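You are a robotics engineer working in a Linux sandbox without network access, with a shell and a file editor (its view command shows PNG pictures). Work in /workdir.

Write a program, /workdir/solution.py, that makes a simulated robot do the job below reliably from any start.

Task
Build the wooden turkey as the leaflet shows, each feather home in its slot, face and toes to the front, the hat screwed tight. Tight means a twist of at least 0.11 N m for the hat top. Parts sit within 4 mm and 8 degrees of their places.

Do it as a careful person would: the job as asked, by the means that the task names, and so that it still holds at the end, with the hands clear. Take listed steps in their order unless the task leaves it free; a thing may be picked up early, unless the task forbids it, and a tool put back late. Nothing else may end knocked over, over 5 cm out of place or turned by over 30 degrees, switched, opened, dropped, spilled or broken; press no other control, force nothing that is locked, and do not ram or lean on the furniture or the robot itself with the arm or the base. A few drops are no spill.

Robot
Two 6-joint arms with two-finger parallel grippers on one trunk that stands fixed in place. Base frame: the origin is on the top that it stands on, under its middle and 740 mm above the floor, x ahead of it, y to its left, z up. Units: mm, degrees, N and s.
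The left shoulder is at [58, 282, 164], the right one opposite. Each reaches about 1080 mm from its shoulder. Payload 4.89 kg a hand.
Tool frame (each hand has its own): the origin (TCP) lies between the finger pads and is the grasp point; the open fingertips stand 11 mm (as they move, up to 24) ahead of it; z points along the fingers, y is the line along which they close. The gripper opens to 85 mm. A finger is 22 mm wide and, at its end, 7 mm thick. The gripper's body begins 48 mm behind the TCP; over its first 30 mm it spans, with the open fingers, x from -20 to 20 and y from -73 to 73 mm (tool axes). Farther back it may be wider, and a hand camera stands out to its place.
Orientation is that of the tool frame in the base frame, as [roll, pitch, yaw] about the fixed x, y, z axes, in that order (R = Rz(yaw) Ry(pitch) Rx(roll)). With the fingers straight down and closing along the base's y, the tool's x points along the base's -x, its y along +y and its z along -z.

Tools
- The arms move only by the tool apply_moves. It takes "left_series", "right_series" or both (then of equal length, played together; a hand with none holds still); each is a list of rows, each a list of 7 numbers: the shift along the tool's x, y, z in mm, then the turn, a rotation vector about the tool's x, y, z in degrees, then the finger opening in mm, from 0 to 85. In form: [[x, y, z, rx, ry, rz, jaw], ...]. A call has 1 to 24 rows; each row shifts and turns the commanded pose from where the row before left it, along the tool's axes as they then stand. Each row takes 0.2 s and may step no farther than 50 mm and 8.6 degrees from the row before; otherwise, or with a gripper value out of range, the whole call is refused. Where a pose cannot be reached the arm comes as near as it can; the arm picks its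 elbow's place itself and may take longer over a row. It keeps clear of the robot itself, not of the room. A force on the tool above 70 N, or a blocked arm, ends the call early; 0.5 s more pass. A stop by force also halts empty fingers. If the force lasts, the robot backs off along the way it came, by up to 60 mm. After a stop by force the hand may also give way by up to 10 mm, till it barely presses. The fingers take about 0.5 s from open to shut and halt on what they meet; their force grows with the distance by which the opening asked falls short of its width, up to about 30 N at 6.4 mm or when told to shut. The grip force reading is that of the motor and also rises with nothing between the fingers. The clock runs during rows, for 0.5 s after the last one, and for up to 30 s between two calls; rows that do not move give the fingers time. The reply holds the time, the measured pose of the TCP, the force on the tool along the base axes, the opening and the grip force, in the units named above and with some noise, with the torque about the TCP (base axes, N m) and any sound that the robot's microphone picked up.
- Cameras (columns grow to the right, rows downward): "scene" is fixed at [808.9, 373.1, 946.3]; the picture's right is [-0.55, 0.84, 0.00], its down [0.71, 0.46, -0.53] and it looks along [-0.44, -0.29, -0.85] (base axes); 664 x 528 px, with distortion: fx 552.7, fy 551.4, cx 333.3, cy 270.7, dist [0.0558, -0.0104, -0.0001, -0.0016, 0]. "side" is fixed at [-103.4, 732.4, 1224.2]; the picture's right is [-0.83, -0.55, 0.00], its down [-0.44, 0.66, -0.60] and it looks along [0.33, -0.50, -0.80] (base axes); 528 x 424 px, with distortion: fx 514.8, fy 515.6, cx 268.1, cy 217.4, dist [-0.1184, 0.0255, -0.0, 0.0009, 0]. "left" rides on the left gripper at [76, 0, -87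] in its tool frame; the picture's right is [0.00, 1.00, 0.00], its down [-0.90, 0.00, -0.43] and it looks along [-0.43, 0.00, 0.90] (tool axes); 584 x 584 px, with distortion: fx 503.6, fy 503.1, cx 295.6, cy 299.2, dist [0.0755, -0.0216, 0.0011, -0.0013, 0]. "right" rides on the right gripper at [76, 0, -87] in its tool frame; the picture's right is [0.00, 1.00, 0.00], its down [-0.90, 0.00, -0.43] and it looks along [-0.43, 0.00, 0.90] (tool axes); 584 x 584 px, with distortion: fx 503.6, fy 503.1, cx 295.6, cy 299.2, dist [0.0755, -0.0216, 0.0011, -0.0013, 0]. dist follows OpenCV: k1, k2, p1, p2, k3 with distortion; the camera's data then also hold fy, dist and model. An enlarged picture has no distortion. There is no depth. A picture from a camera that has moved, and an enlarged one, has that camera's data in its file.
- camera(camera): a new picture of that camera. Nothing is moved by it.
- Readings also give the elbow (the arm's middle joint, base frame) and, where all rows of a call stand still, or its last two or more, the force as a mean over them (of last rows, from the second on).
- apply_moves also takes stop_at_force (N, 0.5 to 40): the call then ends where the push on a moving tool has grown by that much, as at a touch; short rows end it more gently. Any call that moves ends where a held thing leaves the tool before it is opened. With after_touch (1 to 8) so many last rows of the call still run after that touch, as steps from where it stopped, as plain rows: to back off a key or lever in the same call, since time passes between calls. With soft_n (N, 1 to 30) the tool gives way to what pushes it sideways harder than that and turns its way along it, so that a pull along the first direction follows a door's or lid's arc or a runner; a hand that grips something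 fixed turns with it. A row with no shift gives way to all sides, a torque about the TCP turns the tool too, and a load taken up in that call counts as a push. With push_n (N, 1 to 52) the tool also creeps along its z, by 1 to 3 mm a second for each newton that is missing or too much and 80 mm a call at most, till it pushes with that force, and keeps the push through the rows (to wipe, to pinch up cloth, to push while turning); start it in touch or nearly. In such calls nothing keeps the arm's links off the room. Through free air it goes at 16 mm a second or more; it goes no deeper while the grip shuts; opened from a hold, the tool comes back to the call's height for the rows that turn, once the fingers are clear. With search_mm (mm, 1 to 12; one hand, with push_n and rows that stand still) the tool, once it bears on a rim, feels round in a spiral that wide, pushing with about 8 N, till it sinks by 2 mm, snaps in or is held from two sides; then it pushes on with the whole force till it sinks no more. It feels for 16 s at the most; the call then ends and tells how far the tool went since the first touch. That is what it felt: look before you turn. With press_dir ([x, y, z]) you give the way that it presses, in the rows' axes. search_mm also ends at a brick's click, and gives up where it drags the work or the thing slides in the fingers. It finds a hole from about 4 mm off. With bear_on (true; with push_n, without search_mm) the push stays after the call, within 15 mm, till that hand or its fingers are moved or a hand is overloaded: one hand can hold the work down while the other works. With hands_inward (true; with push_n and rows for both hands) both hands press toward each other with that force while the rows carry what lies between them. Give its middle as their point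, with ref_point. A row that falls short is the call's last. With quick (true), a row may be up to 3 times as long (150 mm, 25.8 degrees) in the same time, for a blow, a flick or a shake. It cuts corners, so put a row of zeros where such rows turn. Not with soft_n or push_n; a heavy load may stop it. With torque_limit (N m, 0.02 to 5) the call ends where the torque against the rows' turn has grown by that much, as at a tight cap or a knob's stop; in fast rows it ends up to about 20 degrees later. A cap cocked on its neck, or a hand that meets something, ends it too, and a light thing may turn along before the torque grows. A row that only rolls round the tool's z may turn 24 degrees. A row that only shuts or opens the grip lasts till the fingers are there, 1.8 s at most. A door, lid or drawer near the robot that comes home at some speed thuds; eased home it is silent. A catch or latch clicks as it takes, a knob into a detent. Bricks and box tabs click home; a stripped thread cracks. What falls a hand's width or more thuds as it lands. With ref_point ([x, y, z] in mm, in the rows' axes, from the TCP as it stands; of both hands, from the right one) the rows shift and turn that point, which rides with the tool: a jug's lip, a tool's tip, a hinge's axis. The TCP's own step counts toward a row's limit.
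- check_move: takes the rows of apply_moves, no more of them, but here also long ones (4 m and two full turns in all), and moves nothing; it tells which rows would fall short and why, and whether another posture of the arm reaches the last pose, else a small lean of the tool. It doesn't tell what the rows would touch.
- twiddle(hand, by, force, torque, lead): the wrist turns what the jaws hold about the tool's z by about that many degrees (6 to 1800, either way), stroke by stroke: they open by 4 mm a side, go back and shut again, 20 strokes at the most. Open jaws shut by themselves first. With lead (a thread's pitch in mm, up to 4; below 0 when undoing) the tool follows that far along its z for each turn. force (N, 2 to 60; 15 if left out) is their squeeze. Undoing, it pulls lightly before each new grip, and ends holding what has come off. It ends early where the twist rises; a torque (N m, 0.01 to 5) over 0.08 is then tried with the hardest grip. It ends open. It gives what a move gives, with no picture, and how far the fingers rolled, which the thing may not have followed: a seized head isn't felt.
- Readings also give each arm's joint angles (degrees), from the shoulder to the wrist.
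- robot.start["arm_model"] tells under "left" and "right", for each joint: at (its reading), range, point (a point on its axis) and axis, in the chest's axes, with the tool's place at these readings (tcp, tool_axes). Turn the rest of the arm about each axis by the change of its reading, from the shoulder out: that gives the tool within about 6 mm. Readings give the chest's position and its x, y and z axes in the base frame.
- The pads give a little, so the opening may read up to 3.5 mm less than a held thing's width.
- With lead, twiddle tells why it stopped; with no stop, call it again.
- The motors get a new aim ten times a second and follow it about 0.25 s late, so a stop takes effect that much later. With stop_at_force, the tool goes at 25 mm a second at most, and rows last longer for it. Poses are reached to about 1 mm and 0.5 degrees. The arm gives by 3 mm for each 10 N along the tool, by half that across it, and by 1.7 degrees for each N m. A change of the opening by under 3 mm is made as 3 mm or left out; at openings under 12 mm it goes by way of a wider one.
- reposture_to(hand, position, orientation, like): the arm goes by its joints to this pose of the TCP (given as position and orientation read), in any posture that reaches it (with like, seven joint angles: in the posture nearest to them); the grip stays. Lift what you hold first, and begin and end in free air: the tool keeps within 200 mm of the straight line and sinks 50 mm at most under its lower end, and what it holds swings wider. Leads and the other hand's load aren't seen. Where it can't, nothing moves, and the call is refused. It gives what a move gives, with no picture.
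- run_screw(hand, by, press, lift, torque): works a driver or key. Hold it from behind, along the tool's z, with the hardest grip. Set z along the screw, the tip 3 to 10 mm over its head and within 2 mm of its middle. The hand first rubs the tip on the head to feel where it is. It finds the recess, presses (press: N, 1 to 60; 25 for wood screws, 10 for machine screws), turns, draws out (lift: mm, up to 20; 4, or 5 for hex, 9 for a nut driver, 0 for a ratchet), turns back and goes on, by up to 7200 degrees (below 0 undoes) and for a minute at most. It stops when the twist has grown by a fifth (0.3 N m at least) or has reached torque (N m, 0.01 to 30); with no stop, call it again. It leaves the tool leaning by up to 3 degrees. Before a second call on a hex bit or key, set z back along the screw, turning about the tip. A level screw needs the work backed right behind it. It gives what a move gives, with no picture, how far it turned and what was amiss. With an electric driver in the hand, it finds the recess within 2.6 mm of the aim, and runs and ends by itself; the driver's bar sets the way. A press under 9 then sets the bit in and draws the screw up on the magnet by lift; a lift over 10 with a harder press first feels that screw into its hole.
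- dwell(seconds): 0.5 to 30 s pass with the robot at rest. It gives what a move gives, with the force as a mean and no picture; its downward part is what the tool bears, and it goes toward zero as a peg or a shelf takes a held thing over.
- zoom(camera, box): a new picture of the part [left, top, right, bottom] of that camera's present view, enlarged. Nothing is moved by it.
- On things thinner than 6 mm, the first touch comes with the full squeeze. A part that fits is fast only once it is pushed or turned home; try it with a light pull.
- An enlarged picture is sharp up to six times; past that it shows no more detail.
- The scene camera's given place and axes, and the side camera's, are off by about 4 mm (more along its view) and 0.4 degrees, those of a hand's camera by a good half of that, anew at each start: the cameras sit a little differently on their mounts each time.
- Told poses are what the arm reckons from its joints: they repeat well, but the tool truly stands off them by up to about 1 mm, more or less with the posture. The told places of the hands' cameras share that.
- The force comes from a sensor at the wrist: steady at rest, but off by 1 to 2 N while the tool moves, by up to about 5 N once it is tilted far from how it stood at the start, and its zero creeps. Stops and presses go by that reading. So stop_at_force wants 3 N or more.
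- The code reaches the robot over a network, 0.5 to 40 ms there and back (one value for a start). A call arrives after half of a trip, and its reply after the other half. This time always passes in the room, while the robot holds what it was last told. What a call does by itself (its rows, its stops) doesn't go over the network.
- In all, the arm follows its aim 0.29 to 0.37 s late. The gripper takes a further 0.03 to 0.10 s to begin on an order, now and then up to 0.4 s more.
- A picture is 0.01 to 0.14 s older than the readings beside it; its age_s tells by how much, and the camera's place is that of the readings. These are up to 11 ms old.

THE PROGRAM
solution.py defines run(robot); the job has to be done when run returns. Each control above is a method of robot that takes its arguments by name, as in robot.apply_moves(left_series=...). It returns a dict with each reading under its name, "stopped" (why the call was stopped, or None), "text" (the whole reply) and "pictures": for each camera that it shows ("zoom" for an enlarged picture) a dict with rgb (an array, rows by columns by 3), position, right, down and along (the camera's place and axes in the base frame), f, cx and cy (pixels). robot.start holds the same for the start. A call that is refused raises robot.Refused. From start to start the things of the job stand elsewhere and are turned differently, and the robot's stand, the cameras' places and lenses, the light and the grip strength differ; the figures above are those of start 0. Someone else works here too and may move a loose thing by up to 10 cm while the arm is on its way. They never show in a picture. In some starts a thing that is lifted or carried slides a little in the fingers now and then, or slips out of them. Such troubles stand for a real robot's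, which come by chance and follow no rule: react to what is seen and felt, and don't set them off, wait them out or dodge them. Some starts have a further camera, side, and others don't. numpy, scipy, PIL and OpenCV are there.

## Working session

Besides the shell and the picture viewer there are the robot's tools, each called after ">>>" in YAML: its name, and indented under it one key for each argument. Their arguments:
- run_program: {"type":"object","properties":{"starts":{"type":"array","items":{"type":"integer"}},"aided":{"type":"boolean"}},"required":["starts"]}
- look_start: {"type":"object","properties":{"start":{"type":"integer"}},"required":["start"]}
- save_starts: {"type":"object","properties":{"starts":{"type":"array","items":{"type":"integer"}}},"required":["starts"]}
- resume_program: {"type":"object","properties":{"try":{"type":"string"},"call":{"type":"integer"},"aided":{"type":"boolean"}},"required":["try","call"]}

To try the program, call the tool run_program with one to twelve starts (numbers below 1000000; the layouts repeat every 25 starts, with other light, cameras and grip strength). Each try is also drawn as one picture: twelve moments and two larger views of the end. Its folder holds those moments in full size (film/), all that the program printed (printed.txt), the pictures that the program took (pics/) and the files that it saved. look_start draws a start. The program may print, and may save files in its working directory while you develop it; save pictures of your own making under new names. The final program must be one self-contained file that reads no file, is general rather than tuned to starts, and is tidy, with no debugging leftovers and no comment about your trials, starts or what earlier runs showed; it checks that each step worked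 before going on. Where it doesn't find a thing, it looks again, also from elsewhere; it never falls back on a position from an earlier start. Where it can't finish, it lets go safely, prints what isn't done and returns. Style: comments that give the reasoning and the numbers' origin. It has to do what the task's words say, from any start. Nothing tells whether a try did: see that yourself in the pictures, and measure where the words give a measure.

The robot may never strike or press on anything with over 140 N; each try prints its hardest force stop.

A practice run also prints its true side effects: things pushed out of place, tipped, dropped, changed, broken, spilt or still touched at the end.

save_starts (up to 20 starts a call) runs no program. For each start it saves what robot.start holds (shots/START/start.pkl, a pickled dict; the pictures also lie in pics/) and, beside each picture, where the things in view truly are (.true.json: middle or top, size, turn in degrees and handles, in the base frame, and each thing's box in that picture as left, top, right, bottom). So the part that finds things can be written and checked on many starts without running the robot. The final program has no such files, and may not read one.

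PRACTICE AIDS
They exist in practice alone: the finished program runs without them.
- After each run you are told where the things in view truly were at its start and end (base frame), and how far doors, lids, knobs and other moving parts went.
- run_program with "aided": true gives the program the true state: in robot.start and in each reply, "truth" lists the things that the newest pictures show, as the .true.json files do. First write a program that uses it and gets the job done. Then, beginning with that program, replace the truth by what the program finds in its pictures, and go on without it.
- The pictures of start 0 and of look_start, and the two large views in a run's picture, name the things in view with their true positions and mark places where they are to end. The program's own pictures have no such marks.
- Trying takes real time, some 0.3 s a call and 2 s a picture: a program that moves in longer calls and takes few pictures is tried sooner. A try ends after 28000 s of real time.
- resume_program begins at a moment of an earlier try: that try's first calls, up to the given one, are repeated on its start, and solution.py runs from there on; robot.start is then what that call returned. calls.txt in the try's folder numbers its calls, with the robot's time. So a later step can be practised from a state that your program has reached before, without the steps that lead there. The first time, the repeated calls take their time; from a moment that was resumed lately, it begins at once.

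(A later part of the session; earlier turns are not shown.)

```bash
cd /workdir && ls src && wc -l src/* && cat mk.sh lg.sh rs.sh ed.py && cat src/a_head.py src/b_kin.py
```

```text
a_head.py
b_kin.py
c_shapes.py
d_things.py
d_z_robot.py
e_vision.py
f_search.py
g_clear.py
h_rig.py
i_scene.py
j_plan.py
k_job.py
l_build.py
    80 src/a_head.py
    97 src/b_kin.py
   111 src/c_shapes.py
   174 src/d_things.py
   125 src/d_z_robot.py
   212 src/e_vision.py
   162 src/f_search.py
   135 src/g_clear.py
   174 src/h_rig.py
   166 src/i_scene.py
   274 src/j_plan.py
   141 src/k_job.py
   325 src/l_build.py
  2176 total
#!/bin/bash
cd /workdir; cat src/*.py "$@" > solution.py; python3 -m pyflakes solution.py 2>/dev/null | head; python3 -c "import ast;ast.parse(open('solution.py').read())"
#!/bin/bash
# lg.sh RUN[_startS] [from] [to]: the log between two calls
r=$1; case $r in *_*) d=$(printf %03d ${r%_*})_start${r#*_};; *) d=$(printf %03d $r)_*;; esac
awk -v a=${2:-0} -v b=${3:-99999} '{n=substr($1,2)+0} n>=a && n<=b' /workdir/runs/$d/log.txt | cut -c1-${W:-200}
#!/bin/bash
# rs.sh RUN[_S] CALL [extras]: solution that resumes from the state saved at that call
cd /workdir; r=$1; case $r in *_*) d=$(printf %03d ${r%_*})_start${r#*_};; *) d=$(printf %03d $r)_*;; esac
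f=$(ls runs/$d/state$(printf %04d $2).pkl) || exit 1
python3 -c "print('RESUME=($2,%r)'%open('$f','rb').read())" > /tmp/resume.py; shift; shift; ./mk.sh /tmp/resume.py devlog.py "$@"
def sub(f,a,b,n=1):
    import glob
    f=glob.glob('/workdir/src/'+f+'*.py')[0] if not f.endswith('.py') else '/workdir/'+f
    s=open(f).read(); assert s.count(a)>=1,(f,a); assert n==0 or s.count(a)==1,('many',f,a); open(f,'w').write(s.replace(a,b))
"""Builds the wooden turkey."""
import math
from contextlib import suppress
from dataclasses import dataclass, replace
from functools import lru_cache
from itertools import chain, product, takewhile

import cv2
import numpy as np
from scipy.optimize import linear_sum_assignment
from scipy.sparse.csgraph import dijkstra
from scipy.spatial import ConvexHull
from scipy.spatial.transform import Rotation


# ---------------------------------------------------------------- poses
# A pose is a 4 x 4 matrix; lengths are in mm and angles in degrees.

X, Y, Z = np.eye(3)


def shift(x=0.0, y=0.0, z=0.0):
    pose = np.eye(4)
    pose[:3, 3] = x, y, z
    return pose


def turn(x=0.0, y=0.0, z=0.0):
    """The turn by a rotation vector."""
    pose = np.eye(4)
    pose[:3, :3] = cv2.Rodrigues(np.radians([float(x), float(y), float(z)]))[0]
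    return pose


def inv(pose):
    out = np.eye(4)
    out[:3, :3] = pose[:3, :3].T
    out[:3, 3] = -pose[:3, :3].T @ pose[:3, 3]
    return out


def apply(pose, points):
    return np.asarray(points, float) @ pose[:3, :3].T + pose[:3, 3]


def placed(poses, points):
    """The points under each of n poses: (n, points, 3)."""
    return np.asarray(points, float) @ poses[:, :3, :3].transpose(0, 2, 1) + poses[:, None, :3, 3]


def step_between(a, b):
    """Shift and rotation vector that lead from pose a to pose b, in a's axes."""
    rel = inv(a) @ b
    return np.r_[rel[:3, 3], Rotation.from_matrix(rel[:3, :3]).as_rotvec(degrees=True)]


def stepped(step):
    return shift(*step[:3]) @ turn(*step[3:])


def gap(a, b):
    """Distance and angle between two poses."""
    step = step_between(a, b)
    return np.linalg.norm(step[:3]), np.linalg.norm(step[3:])


def on_table(x, y, yaw=0.0, z=0.0):
    return shift(x, y, z) @ turn(z=yaw)


def yaw_of(pose):
    return math.degrees(math.atan2(pose[1, 0], pose[0, 0]))


def unit(v):
    v = np.asarray(v, float)
    return v / np.maximum(np.linalg.norm(v, axis=-1, keepdims=True), 1e-9)


DOWN = turn(y=180)  # the tool with its fingers straight down


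# ---------------------------------------------------------------- arms
# The link lengths are read off robot.start["arm_model"]. The right arm is the left one's
# mirror image. Joint vectors leave out the third joint, which is locked.

HANDS = ("left", "right")
MIRROR = np.diag([1.0, -1.0, 1.0, 1.0])
BASE = np.array([60.0, 420.0, 164.0])
UPPER_ARM, FOREARM, WRIST_LINK, TOOL_LENGTH = 425.0, 392.0, 100.0, 242.0
SHOULDER_OUT, ELBOW_IN, WRIST_OUT = 138.0, 131.0, 127.0
# The joints' ranges less a margin; the elbow and the wrist also stay off their
# stretched postures, where small steps of the tool need large ones of the joints.
JOINT_LOW = np.array([-165.0, -90.0, 14.0, -62.0, 14.0, -171.0])
JOINT_HIGH = np.array([165.0, 108.0, 160.0, 268.0, 166.0, 171.0])
LEAST_AHEAD = 90.0  # with the wrist nearer over the column than this, the column would have to whirl
CAMERA_AT = np.array([76.0, 0.0, -87.0])  # the hand camera in the tool frame
CAMERA_LEAN = 25.5  # its view leans toward the fingers by this angle


def other(hand):
    return HANDS[hand == "left"]


def turns_about(axis, angles):
    return Rotation.from_rotvec(np.outer(angles, axis), degrees=True).as_matrix()


def forward(hand, joints):
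    """For n joint vectors: the 8 points from base to TCP (n, 8, 3) and the tool's poses."""
    q = np.atleast_2d(joints)
    column = turns_about(Z, -q[:, 0])
    upper = column @ turns_about(Y, q[:, 1])
    fore = upper @ turns_about(Y, q[:, 2])
    wrist = fore @ turns_about(Y, -q[:, 3])
    tool = wrist @ turns_about(X, q[:, 4] - 90) @ turns_about(Z, q[:, 5]) @ DOWN[:3, :3]
    side = column[:, :, 1]
    links = [np.tile(BASE, (len(q), 1)), -SHOULDER_OUT * side, UPPER_ARM * upper[:, :, 2],
             ELBOW_IN * side, FOREARM * fore[:, :, 2], -WRIST_OUT * side,
             WRIST_LINK * wrist[:, :, 0], TOOL_LENGTH * tool[:, :, 2]]
    points = np.cumsum(np.stack(links, 1), 1)
    poses = np.tile(np.eye(4), (len(q), 1, 1))
    poses[:, :3, :3], poses[:, :3, 3] = tool, points[:, -1]
    if hand == "right":
        return points * [1, -1, 1], MIRROR @ poses @ MIRROR
    return points, poses


def wrist_ahead(joints):
    """How far the wrist stands ahead of the column, in the arm's plane."""
    _, shoulder, elbow, wrist = np.radians(np.atleast_2d(joints)[:, :4].T)
    return UPPER_ARM * np.sin(shoulder) + FOREARM * np.sin(shoulder + elbow) + WRIST_LINK * np.cos(shoulder + elbow - wrist)


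def inverse(hand, pose):
    """The joints for a tool pose, with elbow and wrist as at the start; None if out of reach."""
    if hand == "right":
        pose = MIRROR @ pose @ MIRROR
    wrist = pose[:3, 3] - TOOL_LENGTH * pose[:3, 2] - BASE
    offset = SHOULDER_OUT - ELBOW_IN + WRIST_OUT
    ahead = wrist[0] ** 2 + wrist[1] ** 2 - offset ** 2
    if ahead < LEAST_AHEAD ** 2:
        return None
    ahead = math.sqrt(ahead)
    heading = math.atan2(wrist[1], wrist[0]) + math.atan2(offset, ahead)
    rest = turn(z=-math.degrees(heading)) @ pose @ DOWN
    pitch = math.atan2(rest[0, 2], rest[2, 2])
    x, z = ahead - WRIST_LINK * math.cos(pitch), wrist[2] + WRIST_LINK * math.sin(pitch)
    bend = (x * x + z * z - UPPER_ARM ** 2 - FOREARM ** 2) / (2 * UPPER_ARM * FOREARM)
    if abs(bend) > 1:
        return None
    elbow = math.acos(bend)
    shoulder = math.atan2(x, z) - math.atan2(FOREARM * math.sin(elbow), UPPER_ARM + FOREARM * bend)
    q = np.degrees([-heading, shoulder, elbow, shoulder + elbow - pitch,
                    math.acos(np.clip(rest[1, 2], -1, 1)), math.atan2(rest[1, 0], rest[1, 1])])
    return q if np.all(q >= JOINT_LOW) and np.all(q <= JOINT_HIGH) else None


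def aimed_at(target, distance, heading, lean):
    """The tool pose whose camera sees target from that distance.

    The view leans from straight down by lean, toward the direction heading."""
    pose = turn(z=heading) @ turn(y=CAMERA_LEAN - lean) @ DOWN
    along = pose[:3, :3] @ turn(y=-CAMERA_LEAN)[:3, 2]
    pose[:3, 3] = np.asarray(target) - distance * along - pose[:3, :3] @ CAMERA_AT
    return pose


def looking(eye, target, heading):
    """The tool pose with the camera at eye, aimed at target, the picture's foot toward heading."""
    along = unit(np.subtract(target, eye))
    right = unit(np.cross(turn(z=heading)[:3, 0], along))
    pose = np.eye(4)
    pose[:3, :3] = np.c_[np.cross(right, along), right, along]
    pose = pose @ turn(y=CAMERA_LEAN)
    pose[:3, 3] = eye - pose[:3, :3] @ CAMERA_AT
    return pose
```

```bash
cd /workdir && cat src/c_shapes.py src/d_things.py
```

```text
# ---------------------------------------------------------------- shapes

class Shape:
    """A rigid thing as convex solids, with sample points along all edges that a camera may see.

    marks are closed lines that lie on a face (rims of holes), each with that face's normal."""

    def __init__(self, solids, marks=(), pitch=2.0):
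        hulls = [ConvexHull(np.asarray(solid, float)) for solid in solids]
        self.marks = list(marks)
        self.corners = [hull.points[hull.vertices] for hull in hulls]
        self.planes = [np.unique(hull.equations.round(5), axis=0) for hull in hulls]
        everything = np.vstack(self.corners)
        self.low, self.high = everything.min(0), everything.max(0)
        self.middle = (self.low + self.high) / 2
        self.radius = np.linalg.norm(everything - self.middle, axis=1).max()
        samples = []
        for index, hull in enumerate(hulls):
            rows = np.vstack([self.along(*edge, pitch) for edge in self.hull_edges(hull)])
            for planes in self.planes[:index] + self.planes[index + 1:]:  # seams are no edges
                rows = rows[(rows[:, :3] @ planes[:, :3].T + planes[:, 3]).max(1) > 0.3]
            samples.append(rows)
        for loop, normal in marks:
            samples += [self.along(a, b, normal, normal, min(pitch, 1.5))
                        for a, b in zip(loop, np.roll(loop, -1, 0))]
        samples = np.vstack(samples)
        self.points, self.tangents, self.normal_a, self.normal_b = np.split(samples[:, :12], 4, 1)
        self.length = samples[:, 12]
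        bend = np.sum(self.normal_a * self.normal_b, 1)
        self.is_mark, self.is_crease = bend > 0.999999, bend < 0.8

    @staticmethod
    def hull_edges(hull):
        normals = hull.equations[:, :3]
        for face, (corners, neighbours) in enumerate(zip(hull.simplices, hull.neighbors)):
            for k, neighbour in enumerate(neighbours):
                if neighbour > face and normals[face] @ normals[neighbour] < 0.9999:
                    a, b = hull.points[np.delete(corners, k)]
                    yield a, b, normals[face], normals[neighbour]

    @staticmethod
    def along(a, b, normal_a, normal_b, pitch):
        length = np.linalg.norm(b - a)
        count = max(1, round(length / pitch))
        points = a + np.outer((np.arange(count) + 0.5) / count, b - a)
        return np.c_[points, np.tile(np.r_[(b - a) / length, normal_a, normal_b, length / count], (count, 1))]

    def inner_points(self, count=60):
        """Points spread through the solids and up to 2.5 mm from their faces."""
        points = np.random.default_rng(0).uniform(self.low, self.high, (200 * count, 3))
        return points[self.distance(points) < -2.5][:count]

    def distance(self, points):
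        """About how far points lie outside; never more than they truly do."""
        outside = np.min([(points @ planes[:, :3].T + planes[:, 3]).max(-1) for planes in self.planes], 0)
        boxed = np.linalg.norm(points - np.clip(points, self.low, self.high), axis=-1)
        return np.where(boxed > 0, np.maximum(outside, boxed), outside)

    def hides(self, eye, points):
        """Which of the points lie behind this shape as seen from eye (both in its frame)."""
        rays = points - eye
        reach = np.linalg.norm(rays, axis=1)
        rays = rays / reach[:, None]
        toward = self.middle - eye
        near = np.flatnonzero((toward @ toward - (rays @ toward) ** 2 < self.radius ** 2))
        hidden = np.zeros(len(points), bool)
        for planes in self.planes if len(near) else ():
            slope = rays[near] @ planes[:, :3].T
            # The solids are shrunk a little, so that they do not hide their own outline.
            cut = -(planes[:, :3] @ eye + planes[:, 3] + 0.15) / np.where(abs(slope) < 1e-9, 1e-9, slope)
            enter = np.where(slope < 0, cut, 0).max(1)
            leave = np.where(slope >= 0, cut, np.inf).min(1)
            hidden[near] |= enter < np.minimum(leave, reach[near])
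        return hidden


def block(x, y, z):
    """The corners of a box, given its ranges."""
    return np.array([(a, b, c) for a in x for b in y for c in z], float)


def slab(outline, axis, faces):
    """A flat outline, drawn out along one axis between two faces."""
    return np.vstack([np.insert(np.asarray(outline, float), axis, face, 1) for face in faces])


def ring(radius, z, count=36):
    angles = np.arange(count) * 2 * np.pi / count
    return np.c_[radius * np.cos(angles), radius * np.sin(angles), np.full(count, z)]


def lathed(profile, count=36):
    return np.vstack([ring(radius, z, count) for radius, z in profile])


def barrel(radius, end_radius, height):
    """The profile of an ellipsoid with flat ends."""
    return [(math.sqrt(radius ** 2 - (radius ** 2 - end_radius ** 2) * t * t), (t + 1) * height / 2)
            for t in (-1, -0.82, -0.6, -0.33, 0, 0.33, 0.6, 0.82, 1)]


def opening(pose, x, y):
    """The rim of an x by y hole in the face that pose's z stands on."""
    return apply(pose, np.array([(-x, -y, 0), (x, -y, 0), (x, y, 0), (-x, y, 0)]) / 2), pose[:3, 2]


def mirrored(half):
    """A whole outline from its half at x > 0."""
    return [(sign * x, y) for x, y in half for sign in (-1, 1)]


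# ---------------------------------------------------------------- the kit
# All sizes were measured in enlarged pictures of the parts.

BASE_TOP, HUB_RADIUS, POST_Y, SHOULDER_TOP, STUD_TOP = 20.0, 70.0, -43.0, 142.0, 163.0
BACK_ROW, FRONT_ROW = 63.0, 27.0
QUILL, SLOT_DEPTH = 31.0, 22.0
RACK_TOP, RACK_FLOOR = 25.0, 7.0
HOLE = 10.8  # the square holes; the post is 10 mm wide


def slot_pose(row, angle):
    """A slot's mouth in the stand's frame (x across, y to the back); its z points out of it."""
    return shift(0, row, BASE_TOP) @ turn(y=angle) @ shift(z=HUB_RADIUS)


def stand_shape():
    base = np.vstack([block((-110, 110), (-90, 90), (1.5, BASE_TOP - 1.5)),
                      block((-108.5, 108.5), (-88.5, 88.5), (0, BASE_TOP))])
    arc = [slot_pose(0, angle)[[0, 2], 3] for angle in range(-90, 91, 5)]
    post = block((-5, 5), (POST_Y - 5, POST_Y + 5), (BASE_TOP, SHOULDER_TOP))
    stud = lathed([(2.9, SHOULDER_TOP), (2.9, STUD_TOP - 1), (1.9, STUD_TOP)], 12) + [0, POST_Y, 0]
    slots = [opening(slot_pose(row, angle) @ shift(z=-0.1), 10.4, 8.4)
             for row, last in ((BACK_ROW, 54), (FRONT_ROW, 45)) for angle in range(-last, last + 1, 18)]
    return Shape([base, slab(arc, 1, (13, 77)), post, stud], slots, pitch=3.0)


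def feather_shape(length, width):
    """Its origin is the quill's tip, z runs up the feather and y through it."""
    blade = [(5 + (width / 2 - 5) * wide if wide > 0 else 2, QUILL + (length - QUILL) * up)
             for up, wide in ((0.16, 0.32), (0.4, 0.71), (0.55, 0.91), (0.71, 1), (0.81, 0.96),
                              (0.9, 0.68), (0.97, 0.27), (1, 0))]
    quill = [(3.5, 0), (5, 1.5), (5, QUILL)]
    return Shape([slab(mirrored(half), 1, (-4, 4)) for half in (blade + quill[2:], quill)])


def rack_shape(length, places):
    holes = [opening(shift(x, y, RACK_TOP), 11, 9) for x, y in places]
    return Shape([block((-length / 2, length / 2), (-52, 52), (0, RACK_TOP))], holes, pitch=3.0)


def square_holes(height, under=0.0):
    return [opening(shift(z=height), HOLE, HOLE), opening(shift(z=under) @ turn(x=180), HOLE, HOLE)]


# The parts for the post have their origin on the hole's axis in their lowest face, and
# their front toward -y, as they sit on the stand.

def feet_shape():
    pieces = [mirrored([(20, 16), (27, -12), (27.3, -16)])]
    for side in (-1, 1):
        pieces += [[(side * x, y) for x, y in piece] for piece in (
            [(12, -16), (27.3, -16), (28.3, -28), (10.5, -29)], [(23, -28), (28.3, -28), (28.8, -36.5)],
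            [(16, -28.7), (23, -28.3), (20, -42.5)], [(10.5, -29), (16, -28.7), (9.2, -39.5)])]
    return Shape([slab(piece, 2, (0, 10)) for piece in pieces], square_holes(10), pitch=1.5)


def wings_shape():
    outline = mirrored([(14, 48), (24, 36), (27, 20), (20, 0)])
    plates = [slab(outline, 0, (side * 31, side * 39)) for side in (-1, 1)]
    return Shape([block((-31, 31), (-14, 14), (40, 48))] + plates, square_holes(48, 40))


def head_shape():
    beak = apply(shift(0, -18, 17) @ turn(x=90), lathed([(5.7, 0), (0.6, 15)], 8))
    eyes = [apply(shift(side * 7.7, -18, 26) @ turn(x=90), lathed([(4.4, -0.5), (4.4, 1.5), (2.5, 3.3)], 8))
            for side in (-1, 1)]
    return Shape([lathed(barrel(21, 12, 36)), beak] + eyes, square_holes(36), pitch=1.5)


def on_card(spots):
    """Points of a card's print (to the right of its middle, up from its foot); it leans by 30."""
    return np.array([(up / 2, -right, 2 + 0.866 * up) for right, up in spots])


def card_shape(width, height):
    face = on_card([(right, up) for right in (-width / 2, width / 2) for up in (0, height)])
    return Shape([np.vstack([face, face + [2, 0, -1]])], pitch=6.0)


# Colours are logarithms relative to the grey table top: brightness, red over green and green
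# over blue. They are means over many pictures, in which the table stands for white.
COLOURS = {
    "oak": (-0.68, 0.40, 0.54), "pine": (-0.50, 0.23, 0.37), "brown": (-0.79, 0.29, 0.20),
    "dark brown": (-0.90, 0.18, 0.11), "black": (-1.08, 0.01, -0.02), "white": (0.08, 0.03, 0.03),
    "hole": (-1.2, 0.03, 0.05), "beak": (-0.45, 0.16, 0.62), "feet": (-0.54, 0.65, 0.65),
    "paper": (0.12, 0.02, 0.03), "printed oak": (-1.0, 0.37, 0.31), "printed pine": (-0.25, 0.19, 0.22),
    "red": (-0.65, 0.90, 0.08), "orange": (-0.41, 0.62, 0.58), "yellow": (-0.30, 0.20, 1.03),
    "green": (-0.62, -0.42, 0.48), "purple": (-0.55, 0.35, -0.53), "cream": (0.08, 0.05, 0.12),
    "blue": (-0.57, -0.28, -0.47)}


@dataclass(eq=False)
class Kind:
    """What a thing looks like."""
    name: str
    shape: Shape
    patches: list  # (colour, points that show it); the first one leads the search
    blob: tuple  # radii of a disc that this colour fills and of a ring that it leaves free
    period: int = 360  # it looks the same again after this turn about its z
    bulk: Shape = None  # the room that it takes, where that differs from its shape
    falls: tuple = (np.eye(4),)  # the turns in which it may come to lie on the table

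    @property
    def rests(self):
        corners = np.vstack(self.shape.corners)
        return [shift(z=-apply(fall, corners)[:, 2].min()) @ fall for fall in self.falls]

    @property
    def colour(self):
        return self.patches[0][0]


def plain_kind(name, shape, colour, blob, period=360, extra=()):
    return Kind(name, shape, [(colour, shape.inner_points())] + list(extra), blob, period)


def card_kind(name, width, height, patches, blob):
    shape = card_shape(width, height)
    margin = [(side * (width / 2 - 5), up) for side in (-1, 1) for up in range(15, height, 30)]
    foot = block((0, 0.62 * height), (-width / 2, width / 2), (0, 3))  # under its struts
    return Kind(name, shape, [(colour, on_card(spots)) for colour, spots in patches + [("paper", margin)]],
                blob, bulk=Shape([np.vstack([shape.corners[0], foot])], pitch=50.0))


LONG_PLACES = [(x, -32) for x in (-84, -28, 28, 84)] + [(x, 32) for x in (-56, 0, 56)]
SHORT_PLACES = [(x, -32) for x in (-60, -12, 36)] + [(x, 32) for x in (-36, 12, 60)]
LONG_SHAPE, SHORT_SHAPE = feather_shape(135, 36), feather_shape(88, 28)

STAND = plain_kind("stand", stand_shape(), "oak", (75, 150))
LONG_RACK = plain_kind("long rack", rack_shape(212, LONG_PLACES), "pine", (50, 120))
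SHORT_RACK = plain_kind("short rack", rack_shape(164, SHORT_PLACES), "pine", (50, 100), 180)
LEAFLET = card_kind("leaflet", 420, 305, [
    ("printed oak", [(right, up) for right in (126, 138, 172, 182) for up in (23, 35, 46)]),
    ("printed oak", [(-180, 203), (-150, 197), (-125, 207), (-140, 228), (20, 26), (60, 20), (80, 30)]),
    ("printed pine", [(-185, 105), (-120, 110), (-130, 122), (-90, 105), (20, 105)])], (16, 50))
COLOUR_CARD = card_kind("colour card", 300, 225, [
    ("oak", [(-45, 18), (45, 18), (0, 15), (0, 35), (0, 62), (-30, 48), (30, 48)]),
    ("red", [(-110, 98), (110, 98), (-97, 88), (97, 88)]), ("green", [(0, 145), (0, 165)]),
    ("yellow", [(-44, 152), (44, 152)]), ("blue", [(-15, 115), (15, 115)])], (20, 75))

FEET = plain_kind("feet", feet_shape(), "feet", (20, 42))
BODY = plain_kind("body", Shape([lathed(barrel(29, 18, 56))], square_holes(56)), "brown", (23, 40), 90)
WINGS = plain_kind("wings", wings_shape(), "dark brown", (22, 55), 180)
COLLAR = Kind("collar", Shape([lathed([(14.4, 0), (16, 2), (16, 12), (14.4, 14)])], square_holes(14), 1.5),
              [("hole", ring(2, 14, 4)), ("white", ring(11, 14, 12))], (4, 11), 90)
HEAD = plain_kind("head", head_shape(), "brown", (16, 31),
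                  extra=[("beak", np.array([(0, -24, 17), (0, -27, 17)]))])
BRIM = plain_kind("brim", Shape([lathed([(26, 0), (26, 8)])], [(ring(4.3, 8, 12), Z), (ring(4.3, 0, 12), -Z)]),
                  "black", (22, 33), 1)
HAT = Kind("hat", Shape([lathed([(16, 0), (16, 9.7), (13.6, 26.8), (12.6, 27.8)])], pitch=1.5),
           [("black", lathed([(9, 16), (9, 24), (3, 22)], 8))], (11, 25), 1)
ON_SIDE, ON_HEAD = turn(x=90), turn(x=180)
BODY.falls += (ON_SIDE,)
COLLAR.falls += (ON_SIDE,)
WINGS.falls += ON_HEAD, turn(y=90), turn(x=71)  # 71: on the plates' lower edges
HEAD.falls += ON_HEAD, *(ON_SIDE @ turn(z=roll) for roll in range(50, 311, 37))  # it rolls till its beak touches
HAT.falls += ON_HEAD, ON_SIDE
RACK_PLACES = {LONG_RACK: LONG_PLACES, SHORT_RACK: SHORT_PLACES}


def fan(size, shape, colours):
    # A feather has some 3 mm of play at its top, so the gripper may brush it.
    core = Shape([solid * [0.85, 0.1, 0.965] for solid in shape.corners], pitch=50.0)
    kinds = {colour: Kind(f"{size} {colour} feather", shape, [(colour, shape.inner_points())], (11, 42), 180,
                          core, (ON_SIDE,)) for colour in colours}
    return [kinds[colour] for colour in colours]


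# Each rack's feathers from one end of their row to the other, as the colour card shows them.
FAN = {LONG_RACK: fan("long", LONG_SHAPE, ("red", "orange", "yellow", "green", "yellow", "orange", "red")),
       SHORT_RACK: fan("short", SHORT_SHAPE, ("purple", "cream", "blue", "blue", "cream", "purple"))}
FEATHERS = FAN[LONG_RACK] + FAN[SHORT_RACK]
```

```bash
cd /workdir && cat src/d_z_robot.py src/e_vision.py
```

```text
# ---------------------------------------------------------------- the robot's own bulk

def finger_reach(opening):
    """How far the fingertips stand ahead of the TCP: they swing on links 57.5 mm long."""
    return math.sqrt(57.5 ** 2 - (opening / 2 - 5.5) ** 2) - 33


def pad_solids(opening):
    tip = finger_reach(opening)
    half = [(6 + 5 * math.cos(a), tip - 5 + 5 * math.sin(a)) for a in np.radians([0, 30, 60, 90])]
    outline = mirrored(half + [(11, tip - 37.4)])
    return [slab(outline, 1, (side * opening / 2, side * (opening / 2 + 6.5))) for side in (-1, 1)]


def pads_shape(opening):
    """The pads as the hand's own camera sees them, with the seams of their 1.5 mm of rubber."""
    seams = [(block((11,), (side * (opening / 2 + 1.5),), finger_reach(opening) - np.array([5, 37.4])), X)
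             for side in (-1, 1)]
    return Shape(pad_solids(opening), seams, 0.7)


def link(a, b, radius):
    """The outline of a bar between two pins."""
    return np.vstack([ring(radius, 0, 8)[:, :2] + pin for pin in (a, b)])


FINGER_SOLIDS = 12  # so many of the gripper's solids are its fingers; they come first


@lru_cache(None)
def gripper_solids(opening):
    """The gripper in the tool frame; the linkage was measured in pictures of one hand by the other."""
    pad, tip = opening / 2, finger_reach(opening)
    swing = math.radians(40) - math.asin((pad - 5.5) / 57.5)
    crank = np.array([30.6, -83.5]) + 31.7 * np.array([math.cos(swing - 0.12), math.sin(swing - 0.12)])
    knuckle, heel = (pad + 7.5, tip - 44.5), (pad + 25.5, tip - 51)
    finger = [([(pad + 6, tip - 6), (pad + 10.5, tip - 6), (pad + 13.5, tip - 12), (pad + 14, tip - 44),
                (pad + 2, tip - 44)], 7.5),
              (link(knuckle, heel, 6.2), 13.5), (link(knuckle, (13.2, -77.5), 6), 19),
              (link(heel, crank, 6.2), 13.5), (link(crank, (30.6, -83.5), 7), 13.5)]
    solids = pad_solids(opening) + [slab(np.multiply(outline, (side, 1)), 0, (-half, half))
                                    for outline, half in finger for side in (-1, 1)]
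    palm = np.vstack([block((-19, 19), (-15, 15), (-48, -48)), block((-20, 20), (-37, 37), (-78, -78))])
    housing = np.vstack([block((-20, 20), (-37, 37), (-78, -78)), lathed([(40, -96), (40, -150)], 12)])
    camera = apply(shift(*CAMERA_AT) @ turn(y=-CAMERA_LEAN), block((-16, 16), (-16, 16), (-32, 1)))
    return solids + [palm, housing, camera, block((30, 82), (-12, 12), (-128, -104)),
                     block((-59, -30), (-18, 18), (-129, -84))]


def surface_points(solids, pitch):
    """Points over the faces of convex solids, about one in each cell of a grid with that pitch."""
    points = []
    for solid in solids:
        for a, b, c in solid[ConvexHull(solid).simplices]:
            count = math.ceil(max(np.linalg.norm([a - b, b - c, c - a], axis=1)) / pitch * 1.5)
            i, j = np.tril_indices(count + 1)
            points.append(a + np.outer(i / count, b - a) + np.outer(j / count, c - b))
    points = np.vstack(solids + points)  # the corners come first, so they are kept
    return points[np.unique(np.floor(points / pitch), axis=0, return_index=True)[1]]


LUMP = 24
NO_LUMPS = np.zeros((0, LUMP, 3))


def lumped(points):
    """The points in compact groups of equal size, which can be ruled out as a whole: (groups, LUMP, 3)."""
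    if len(points) <= LUMP:
        return np.resize(points, (1, LUMP, 3))
    points = points[np.argsort(points[:, np.ptp(points, axis=0).argmax()])]
    half = LUMP * math.ceil(len(points) / LUMP / 2)
    return np.vstack([lumped(points[:half]), lumped(points[half:])])


@lru_cache(None)
def gripper_lumps(opening, pitch):
    """The gripper's surface: the fingers at that pitch, and the rest more coarsely."""
    solids = gripper_solids(opening)
    return np.vstack([lumped(surface_points(solids[:FINGER_SOLIDS], pitch)),
                      lumped(surface_points(solids[FINGER_SOLIDS:], max(pitch, 8)))])


def with_radii(middles, radii):
    """Balls as (x, y, z, radius)."""
    return np.concatenate([middles, np.broadcast_to(radii, middles.shape[:-1])[..., None]], -1)


def beads(a, b, radius, count):
    """Balls in a row from a to b, for any number of postures."""
    share = np.arange(count)[:, None] / (count - 1)
    return with_radii(np.asarray(a)[..., None, :] * (1 - share) + np.asarray(b)[..., None, :] * share, radius)


def arm_balls(hand, joints):
    """Balls that hold the arm from its shoulder to its flange, (n, balls, 4), and the tool's poses."""
    points, tools = forward(hand, joints)
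    base, shoulder, elbow, inner_elbow, wrist_1, wrist_2, wrist_3, tcp = points.transpose(1, 0, 2)
    side, down, ahead = unit(shoulder - base), unit(wrist_3 - wrist_2), tools[:, :3, 2]
    return np.concatenate([
        beads(base, shoulder + 18 * side, 66, 5), beads(shoulder, elbow, 54, 12)[:, 1:],
        beads(elbow + 18 * side, inner_elbow, 63, 5), beads(inner_elbow, wrist_1, 45, 12)[:, 1:],
        beads(wrist_1 - 22 * side, wrist_2, 45, 5), beads(wrist_2 - 25 * down, wrist_3, 45, 5),
        beads(wrist_3 - 25 * ahead, tcp - 135 * ahead, 45, 5)], 1), tools


ELBOW_BALL, WRIST_BALL, HAND_BALL = 16, 32, 47  # where each begins in the row of balls
# By check_move's answers, the robot keeps this far off itself, and farther off its shoulders and elbows.
SELF_MARGIN = 8.0
PADDING = np.outer([12] * 5 + [8] * 8 + [25] * 8 + [0] * 26, [0, 0, 0, 1])


def hand_balls(tools):
    """Balls that hold the open gripper and its camera, for keeping off the robot itself."""
    local = np.array([(0, 0, -100, 58), (0, 40, -55, 42), (0, -40, -55, 42), (0, 40, -5, 26),
                      (0, -40, -5, 26), (0, 0, 0, 28), (80, 0, -103, 30)], float)
    return with_radii(placed(tools, local[:, :3]), local[:, 3])


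# The mast between the arms with its foot, clamp and head, and the arms' pedestals.
MAST = np.vstack([beads((0, 0, 15), (0, 0, 60), 58, 3), beads((-115, 0, 112), (72, 0, 112), 38, 9),
                  beads((0, 0, 130), (-165, 0, 900), 26, 32), [(-130, 0, 860, 90)]])
PEDESTALS = {hand: beads(BASE * (1, side, 0), BASE * (1, side, 0.75), 72, 4)
             for hand, side in zip(HANDS, (1, -1))}


# ---------------------------------------------------------------- pictures

TABLE = np.array([(-90.0, -760.0), (690.0, 760.0)])  # bounds within which the table top lies
CLEAR_EDGE = 0.12  # an edge's contrast over two pixels; grain gives about 0.04


class View:
    """A picture without distortion and the pose of its camera (x right, y down, z ahead)."""

    def __init__(self, rgb, f, centre, pose):
        self.rgb, self.f, self.centre, self.pose = rgb, f, centre, pose
        self.size = np.array(rgb.shape[1::-1])
        # Logarithms make contrast independent of the light; the 16 keeps down grain in the dark.
        self.smooth = cv2.GaussianBlur(np.float32(rgb) + 16, (0, 0), 0.7)
        self.log = np.log(self.smooth)
        self.depth = np.full(rgb.shape[:2], np.inf, np.float32)  # of the robot, where it shows
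        self.white = None  # the table's colour
        self.flows = {}

    @classmethod
    def of(cls, picture):
        rgb, f, centre = np.asarray(picture["rgb"], np.uint8), picture["f"], np.array([picture["cx"], picture["cy"]])
        if picture.get("dist") is not None:
            seen, flat = (np.array([[f, 0, centre[0]], [0, fy, centre[1]], [0, 0, 1]]) for fy in (picture.get("fy", f), f))
            maps = cv2.initUndistortRectifyMap(seen, np.array(picture["dist"], float), None, flat,
                                               rgb.shape[1::-1], cv2.CV_32FC1)
            rgb = cv2.remap(rgb, *maps, cv2.INTER_CUBIC, borderMode=cv2.BORDER_REPLICATE)
        pose = shift(*picture["position"])
        pose[:3, :3] = Rotation.from_matrix(np.c_[picture["right"], picture["down"], picture["along"]]).as_matrix()
        return cls(rgb, f, centre, pose)

    def project(self, points):
        """The pixels of points and their depths."""
        local = apply(inv(self.pose), points)
        return self.f * local[..., :2] / np.maximum(local[..., 2:], 1) + self.centre, local[..., 2]

    def rays(self, pixels):
        flat = (np.asarray(pixels, float) - self.centre) / self.f
        return np.concatenate([flat, np.ones_like(flat[..., :1])], -1) @ self.pose[:3, :3].T

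    def paint(self, image, solid, value, rim=3):
        """Fills the outline of a convex solid, and rim pixels round it."""
        pixels, depths = self.project(solid)
        if np.sum(depths > 15) > 2:
            hull = cv2.convexHull(np.clip(pixels[depths > 15], -2e4, 2e4).astype(np.int32))
            cv2.fillConvexPoly(image, hull, value)
            cv2.polylines(image, [hull], True, value, 2 * rim)

    def note_robot(self, balls, own_gripper):
        ball = lathed([(0.5, -0.87), (1.03, 0), (0.5, 0.87)], 10) @ self.pose[:3, :3].T
        depths = self.project(balls[:, :3])[1]
        for index in np.argsort(-depths):
            if depths[index] > 1.2 * balls[index, 3]:
                self.paint(self.depth, balls[index, :3] + ball * balls[index, 3], depths[index])
        for solid in own_gripper:
            self.paint(self.depth, solid, 0.0, rim=round(self.f / 200))

    def note_white(self, default):
        """Takes the pale, greyish pixels within the table's bounds for the table's colour."""
        pixels = np.stack(np.meshgrid(*[np.arange(5, size, 10) for size in self.size]), -1).reshape(-1, 2)
        rays = self.rays(pixels)
        spots = self.pose[:3, 3] + rays * self.pose[2, 3] / np.maximum(-rays[:, 2:], 0.01)
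        free = np.all((spots[:, :2] > TABLE[0]) & (spots[:, :2] < TABLE[1]), 1)
        colours = self.log[pixels[:, 1], pixels[:, 0]][free & np.isinf(self.depth[pixels[:, 1], pixels[:, 0]])]
        grey = colours[(np.ptp(colours, axis=1) < 0.33) & (colours.mean(1) > 4.5)]
        self.white = np.median(grey, 0) if len(grey) > 150 else default

    def shows(self, pixels, depths, depth_image=None):
        """Which points, as projected, lie in the picture and not behind the robot."""
        inside = np.all((pixels > 3) & (pixels < self.size - 4), -1) & (depths > 15)
        column, row = np.moveaxis(np.clip(pixels, 0, self.size - 1).astype(int), -1, 0)
        return inside & (depths < (self.depth if depth_image is None else depth_image)[row, column])

    def sees(self, points, screens=()):
        seen = self.shows(*self.project(points))
        for shape, pose in screens:
            if seen.any():
                back = inv(pose)
                seen[seen] = ~shape.hides(apply(back, self.pose[:3, 3]), apply(back, points[seen]))
        return seen

    def tints(self, pixels):
        """The colours at pixels, in the terms of COLOURS."""
        return (self.sample(self.log, pixels) - self.white) @ np.array(
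            [[1 / 3, 1, 0], [1 / 3, -1, 1], [1 / 3, 0, -1]], np.float32)

    def edge_flow(self, blur):
        """The edges as vectors at twice the angle of their normals, so that clutter cancels in the blur."""
        if blur not in self.flows:
            x, y = (cv2.Sobel(self.log, -1, *order, scale=0.25) for order in ((1, 0), (0, 1)))
            flow = np.dstack([np.sum(x * x - y * y, 2), np.sum(2 * x * y, 2)])
            flow /= np.linalg.norm(flow, axis=2, keepdims=True) + CLEAR_EDGE ** 2
            self.flows[blur] = cv2.GaussianBlur(flow, (0, 0), blur) * blur
        return self.flows[blur]

    def sample(self, image, pixels):
        pixels = pixels.astype(np.float32)
        flat = pixels.reshape(len(pixels), -1, 2)
        out = cv2.remap(image, flat[..., 0], flat[..., 1], cv2.INTER_LINEAR, borderMode=cv2.BORDER_REPLICATE)
        return out.reshape(pixels.shape[:-1] + image.shape[2:])


@dataclass
class Trace:
    """Edge samples of a shape in one view, and the edges that the picture has across each."""
    view: View
    points: np.ndarray  # in the shape's frame
    across: np.ndarray  # unit normals in the picture
    weight: np.ndarray
    scale: np.ndarray  # pixels for each mm
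    found: np.ndarray = None  # (samples, 4): places of the picture's edges along across
    strength: np.ndarray = None  # their contrast, from 0 to 1


def visible_edges(view, shape, pose, screens=(), most=400):
    """The outline, creases and marks of a shape that the view shows at this pose."""
    eye = apply(inv(pose), view.pose[:3, 3])
    toward = unit(eye - shape.points)
    facing_a, facing_b = np.sum(toward * shape.normal_a, 1), np.sum(toward * shape.normal_b, 1)
    outline = facing_a * facing_b < 0
    inner = (shape.is_crease | shape.is_mark) & (np.minimum(facing_a, facing_b) > 0.2)
    chosen = np.flatnonzero(outline | inner)
    chosen = chosen[view.sees(apply(pose, shape.points[chosen]), [(shape, pose), *screens])]
    chosen = chosen[np.linspace(0, len(chosen) - 1, min(most, len(chosen))).astype(int)]
    points = apply(pose, shape.points[chosen])
    pixels, depths = view.project(points)
    run = view.project(points + shape.tangents[chosen] @ pose[:3, :3].T)[0] - pixels
    scale = view.f / depths
    # Creases often have next to no contrast; edges seen end-on count for little.
    weight = np.where(outline | shape.is_mark, 1.0, 0.3)[chosen] * np.minimum(
        shape.length[chosen] * np.linalg.norm(run, axis=1) / scale, 1.0)
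    return Trace(view, shape.points[chosen], unit(run[:, ::-1] * [1, -1]), weight, scale)


def find_edges(trace, pose, reach):
    """Looks across each sample, reach mm to either side, for the four clearest edges."""
    view, across = trace.view, trace.across
    pixels = view.project(apply(pose, trace.points))[0]
    half = int(np.clip(reach * np.median(trace.scale), 4, 60))
    line = pixels[:, None] + np.arange(-half - 2, half + 3)[:, None] * across[:, None]
    sideways = (across[:, ::-1] * [1, -1])[:, None]
    profile = sum(view.sample(view.smooth, line + k * sideways) for k in (-1.5, 0, 1.5)) / 3
    # Edges are placed by the plain slope: in the logarithm they would lie toward their dark side.
    slope = np.linalg.norm(profile[:, 2:] - profile[:, :-2], axis=2)
    before, here, after = slope[:, :-2], slope[:, 1:-1], slope[:, 2:]
    contrast = np.linalg.norm(np.log(profile[:, 3:-1] / profile[:, 1:-3]), axis=2)
    peaks = np.where((here >= before) & (here > after), contrast, 0)
    place = np.arange(-half, half + 1) + (before - after) / 2 / np.minimum(before + after - 2 * here, -1e-6)
    best = np.argsort(-peaks, 1)[:, :4]
    peaks = np.take_along_axis(peaks, best, 1)
    trace.found = np.take_along_axis(place, best, 1) + np.sum(pixels * across, 1)[:, None]
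    trace.strength = peaks ** 2 / (peaks ** 2 + CLEAR_EDGE ** 2)


def pull(trace, pose, blur):
    """How far (mm) the picture's edges lie off the samples, how surely, and the derivatives.

    Edges within about blur mm attract. The derivatives are by a step of the shape in its own axes."""
    view = trace.view
    relative = inv(view.pose) @ pose
    local = apply(relative, trace.points)
    pixels = view.f * local[:, :2] / local[:, 2:] + view.centre
    miss = (trace.found - np.sum(pixels * trace.across, 1)[:, None]) / trace.scale[:, None]
    spread = np.maximum(blur, 0.8 / trace.scale)[:, None]
    likely = trace.strength * np.exp(-0.5 * np.minimum((miss / spread) ** 2, 50))
    total = likely.sum(1) + 1e-9
    normal = np.c_[trace.across, -np.sum(trace.across * local[:, :2], 1) / local[:, 2]]
    own = normal @ relative[:3, :3]
    return np.sum(likely * miss, 1) / total, likely.max(1), np.c_[own, np.radians(np.cross(trace.points, own))]


@dataclass
class Fit:
    pose: np.ndarray
    match: float  # the share of the expected edges that the pictures have
    count: float  # how many edge samples that is reckoned from


def best_of(fits):
    return max(fits, key=lambda fit: fit.match)


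def fit_pose(shape, pose, views, doubt, screens=(), reach=4.0, finest=0.25, frame=None):
    """Moves a shape until its edges lie on those of the pictures.

    doubt is how far the given pose may be wrong: mm along and degrees about the axes of frame,
    which is the pose itself if left out."""
    first, inside = pose, np.eye(4) if frame is None else inv(frame) @ pose
    carry = np.kron(np.eye(2), inside[:3, :3])  # from a step in the shape's axes to one in frame's
    carry[:3, 3:] = np.radians(np.cross(inside[:3, 3], inside[:3, :3].T).T)
    stiffness = carry.T @ np.diag(1 / np.square(doubt)) @ carry
    match = count = 0.0
    for reach in np.geomspace(reach, max(3 * finest, 0.6), 3):
        traces = [visible_edges(view, shape, pose, screens) for view in views]
        traces = [trace for trace in traces if len(trace.points) > 5]
        if not traces:
            return Fit(first, 0.0, 0.0)
        for trace in traces:
            find_edges(trace, pose, 1.5 * reach)
        for blur in np.geomspace(reach * 0.7, reach / 3, 4):
            matrix, vector = stiffness.copy(), -stiffness @ step_between(first, pose)
            match = count = 0.0
            for trace in traces:
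                miss, sure, slopes = pull(trace, pose, blur)
                weight = trace.weight * sure / (sure + 0.15) * sure / np.maximum(blur, 0.8 / trace.scale) ** 2
                matrix += slopes.T @ (weight[:, None] * slopes)
                vector += slopes.T @ (weight * miss)
                match, count = match + trace.weight @ sure, count + trace.weight.sum()
            pose = pose @ stepped(np.linalg.solve(matrix, vector))
    return Fit(pose, match / count, count)
```

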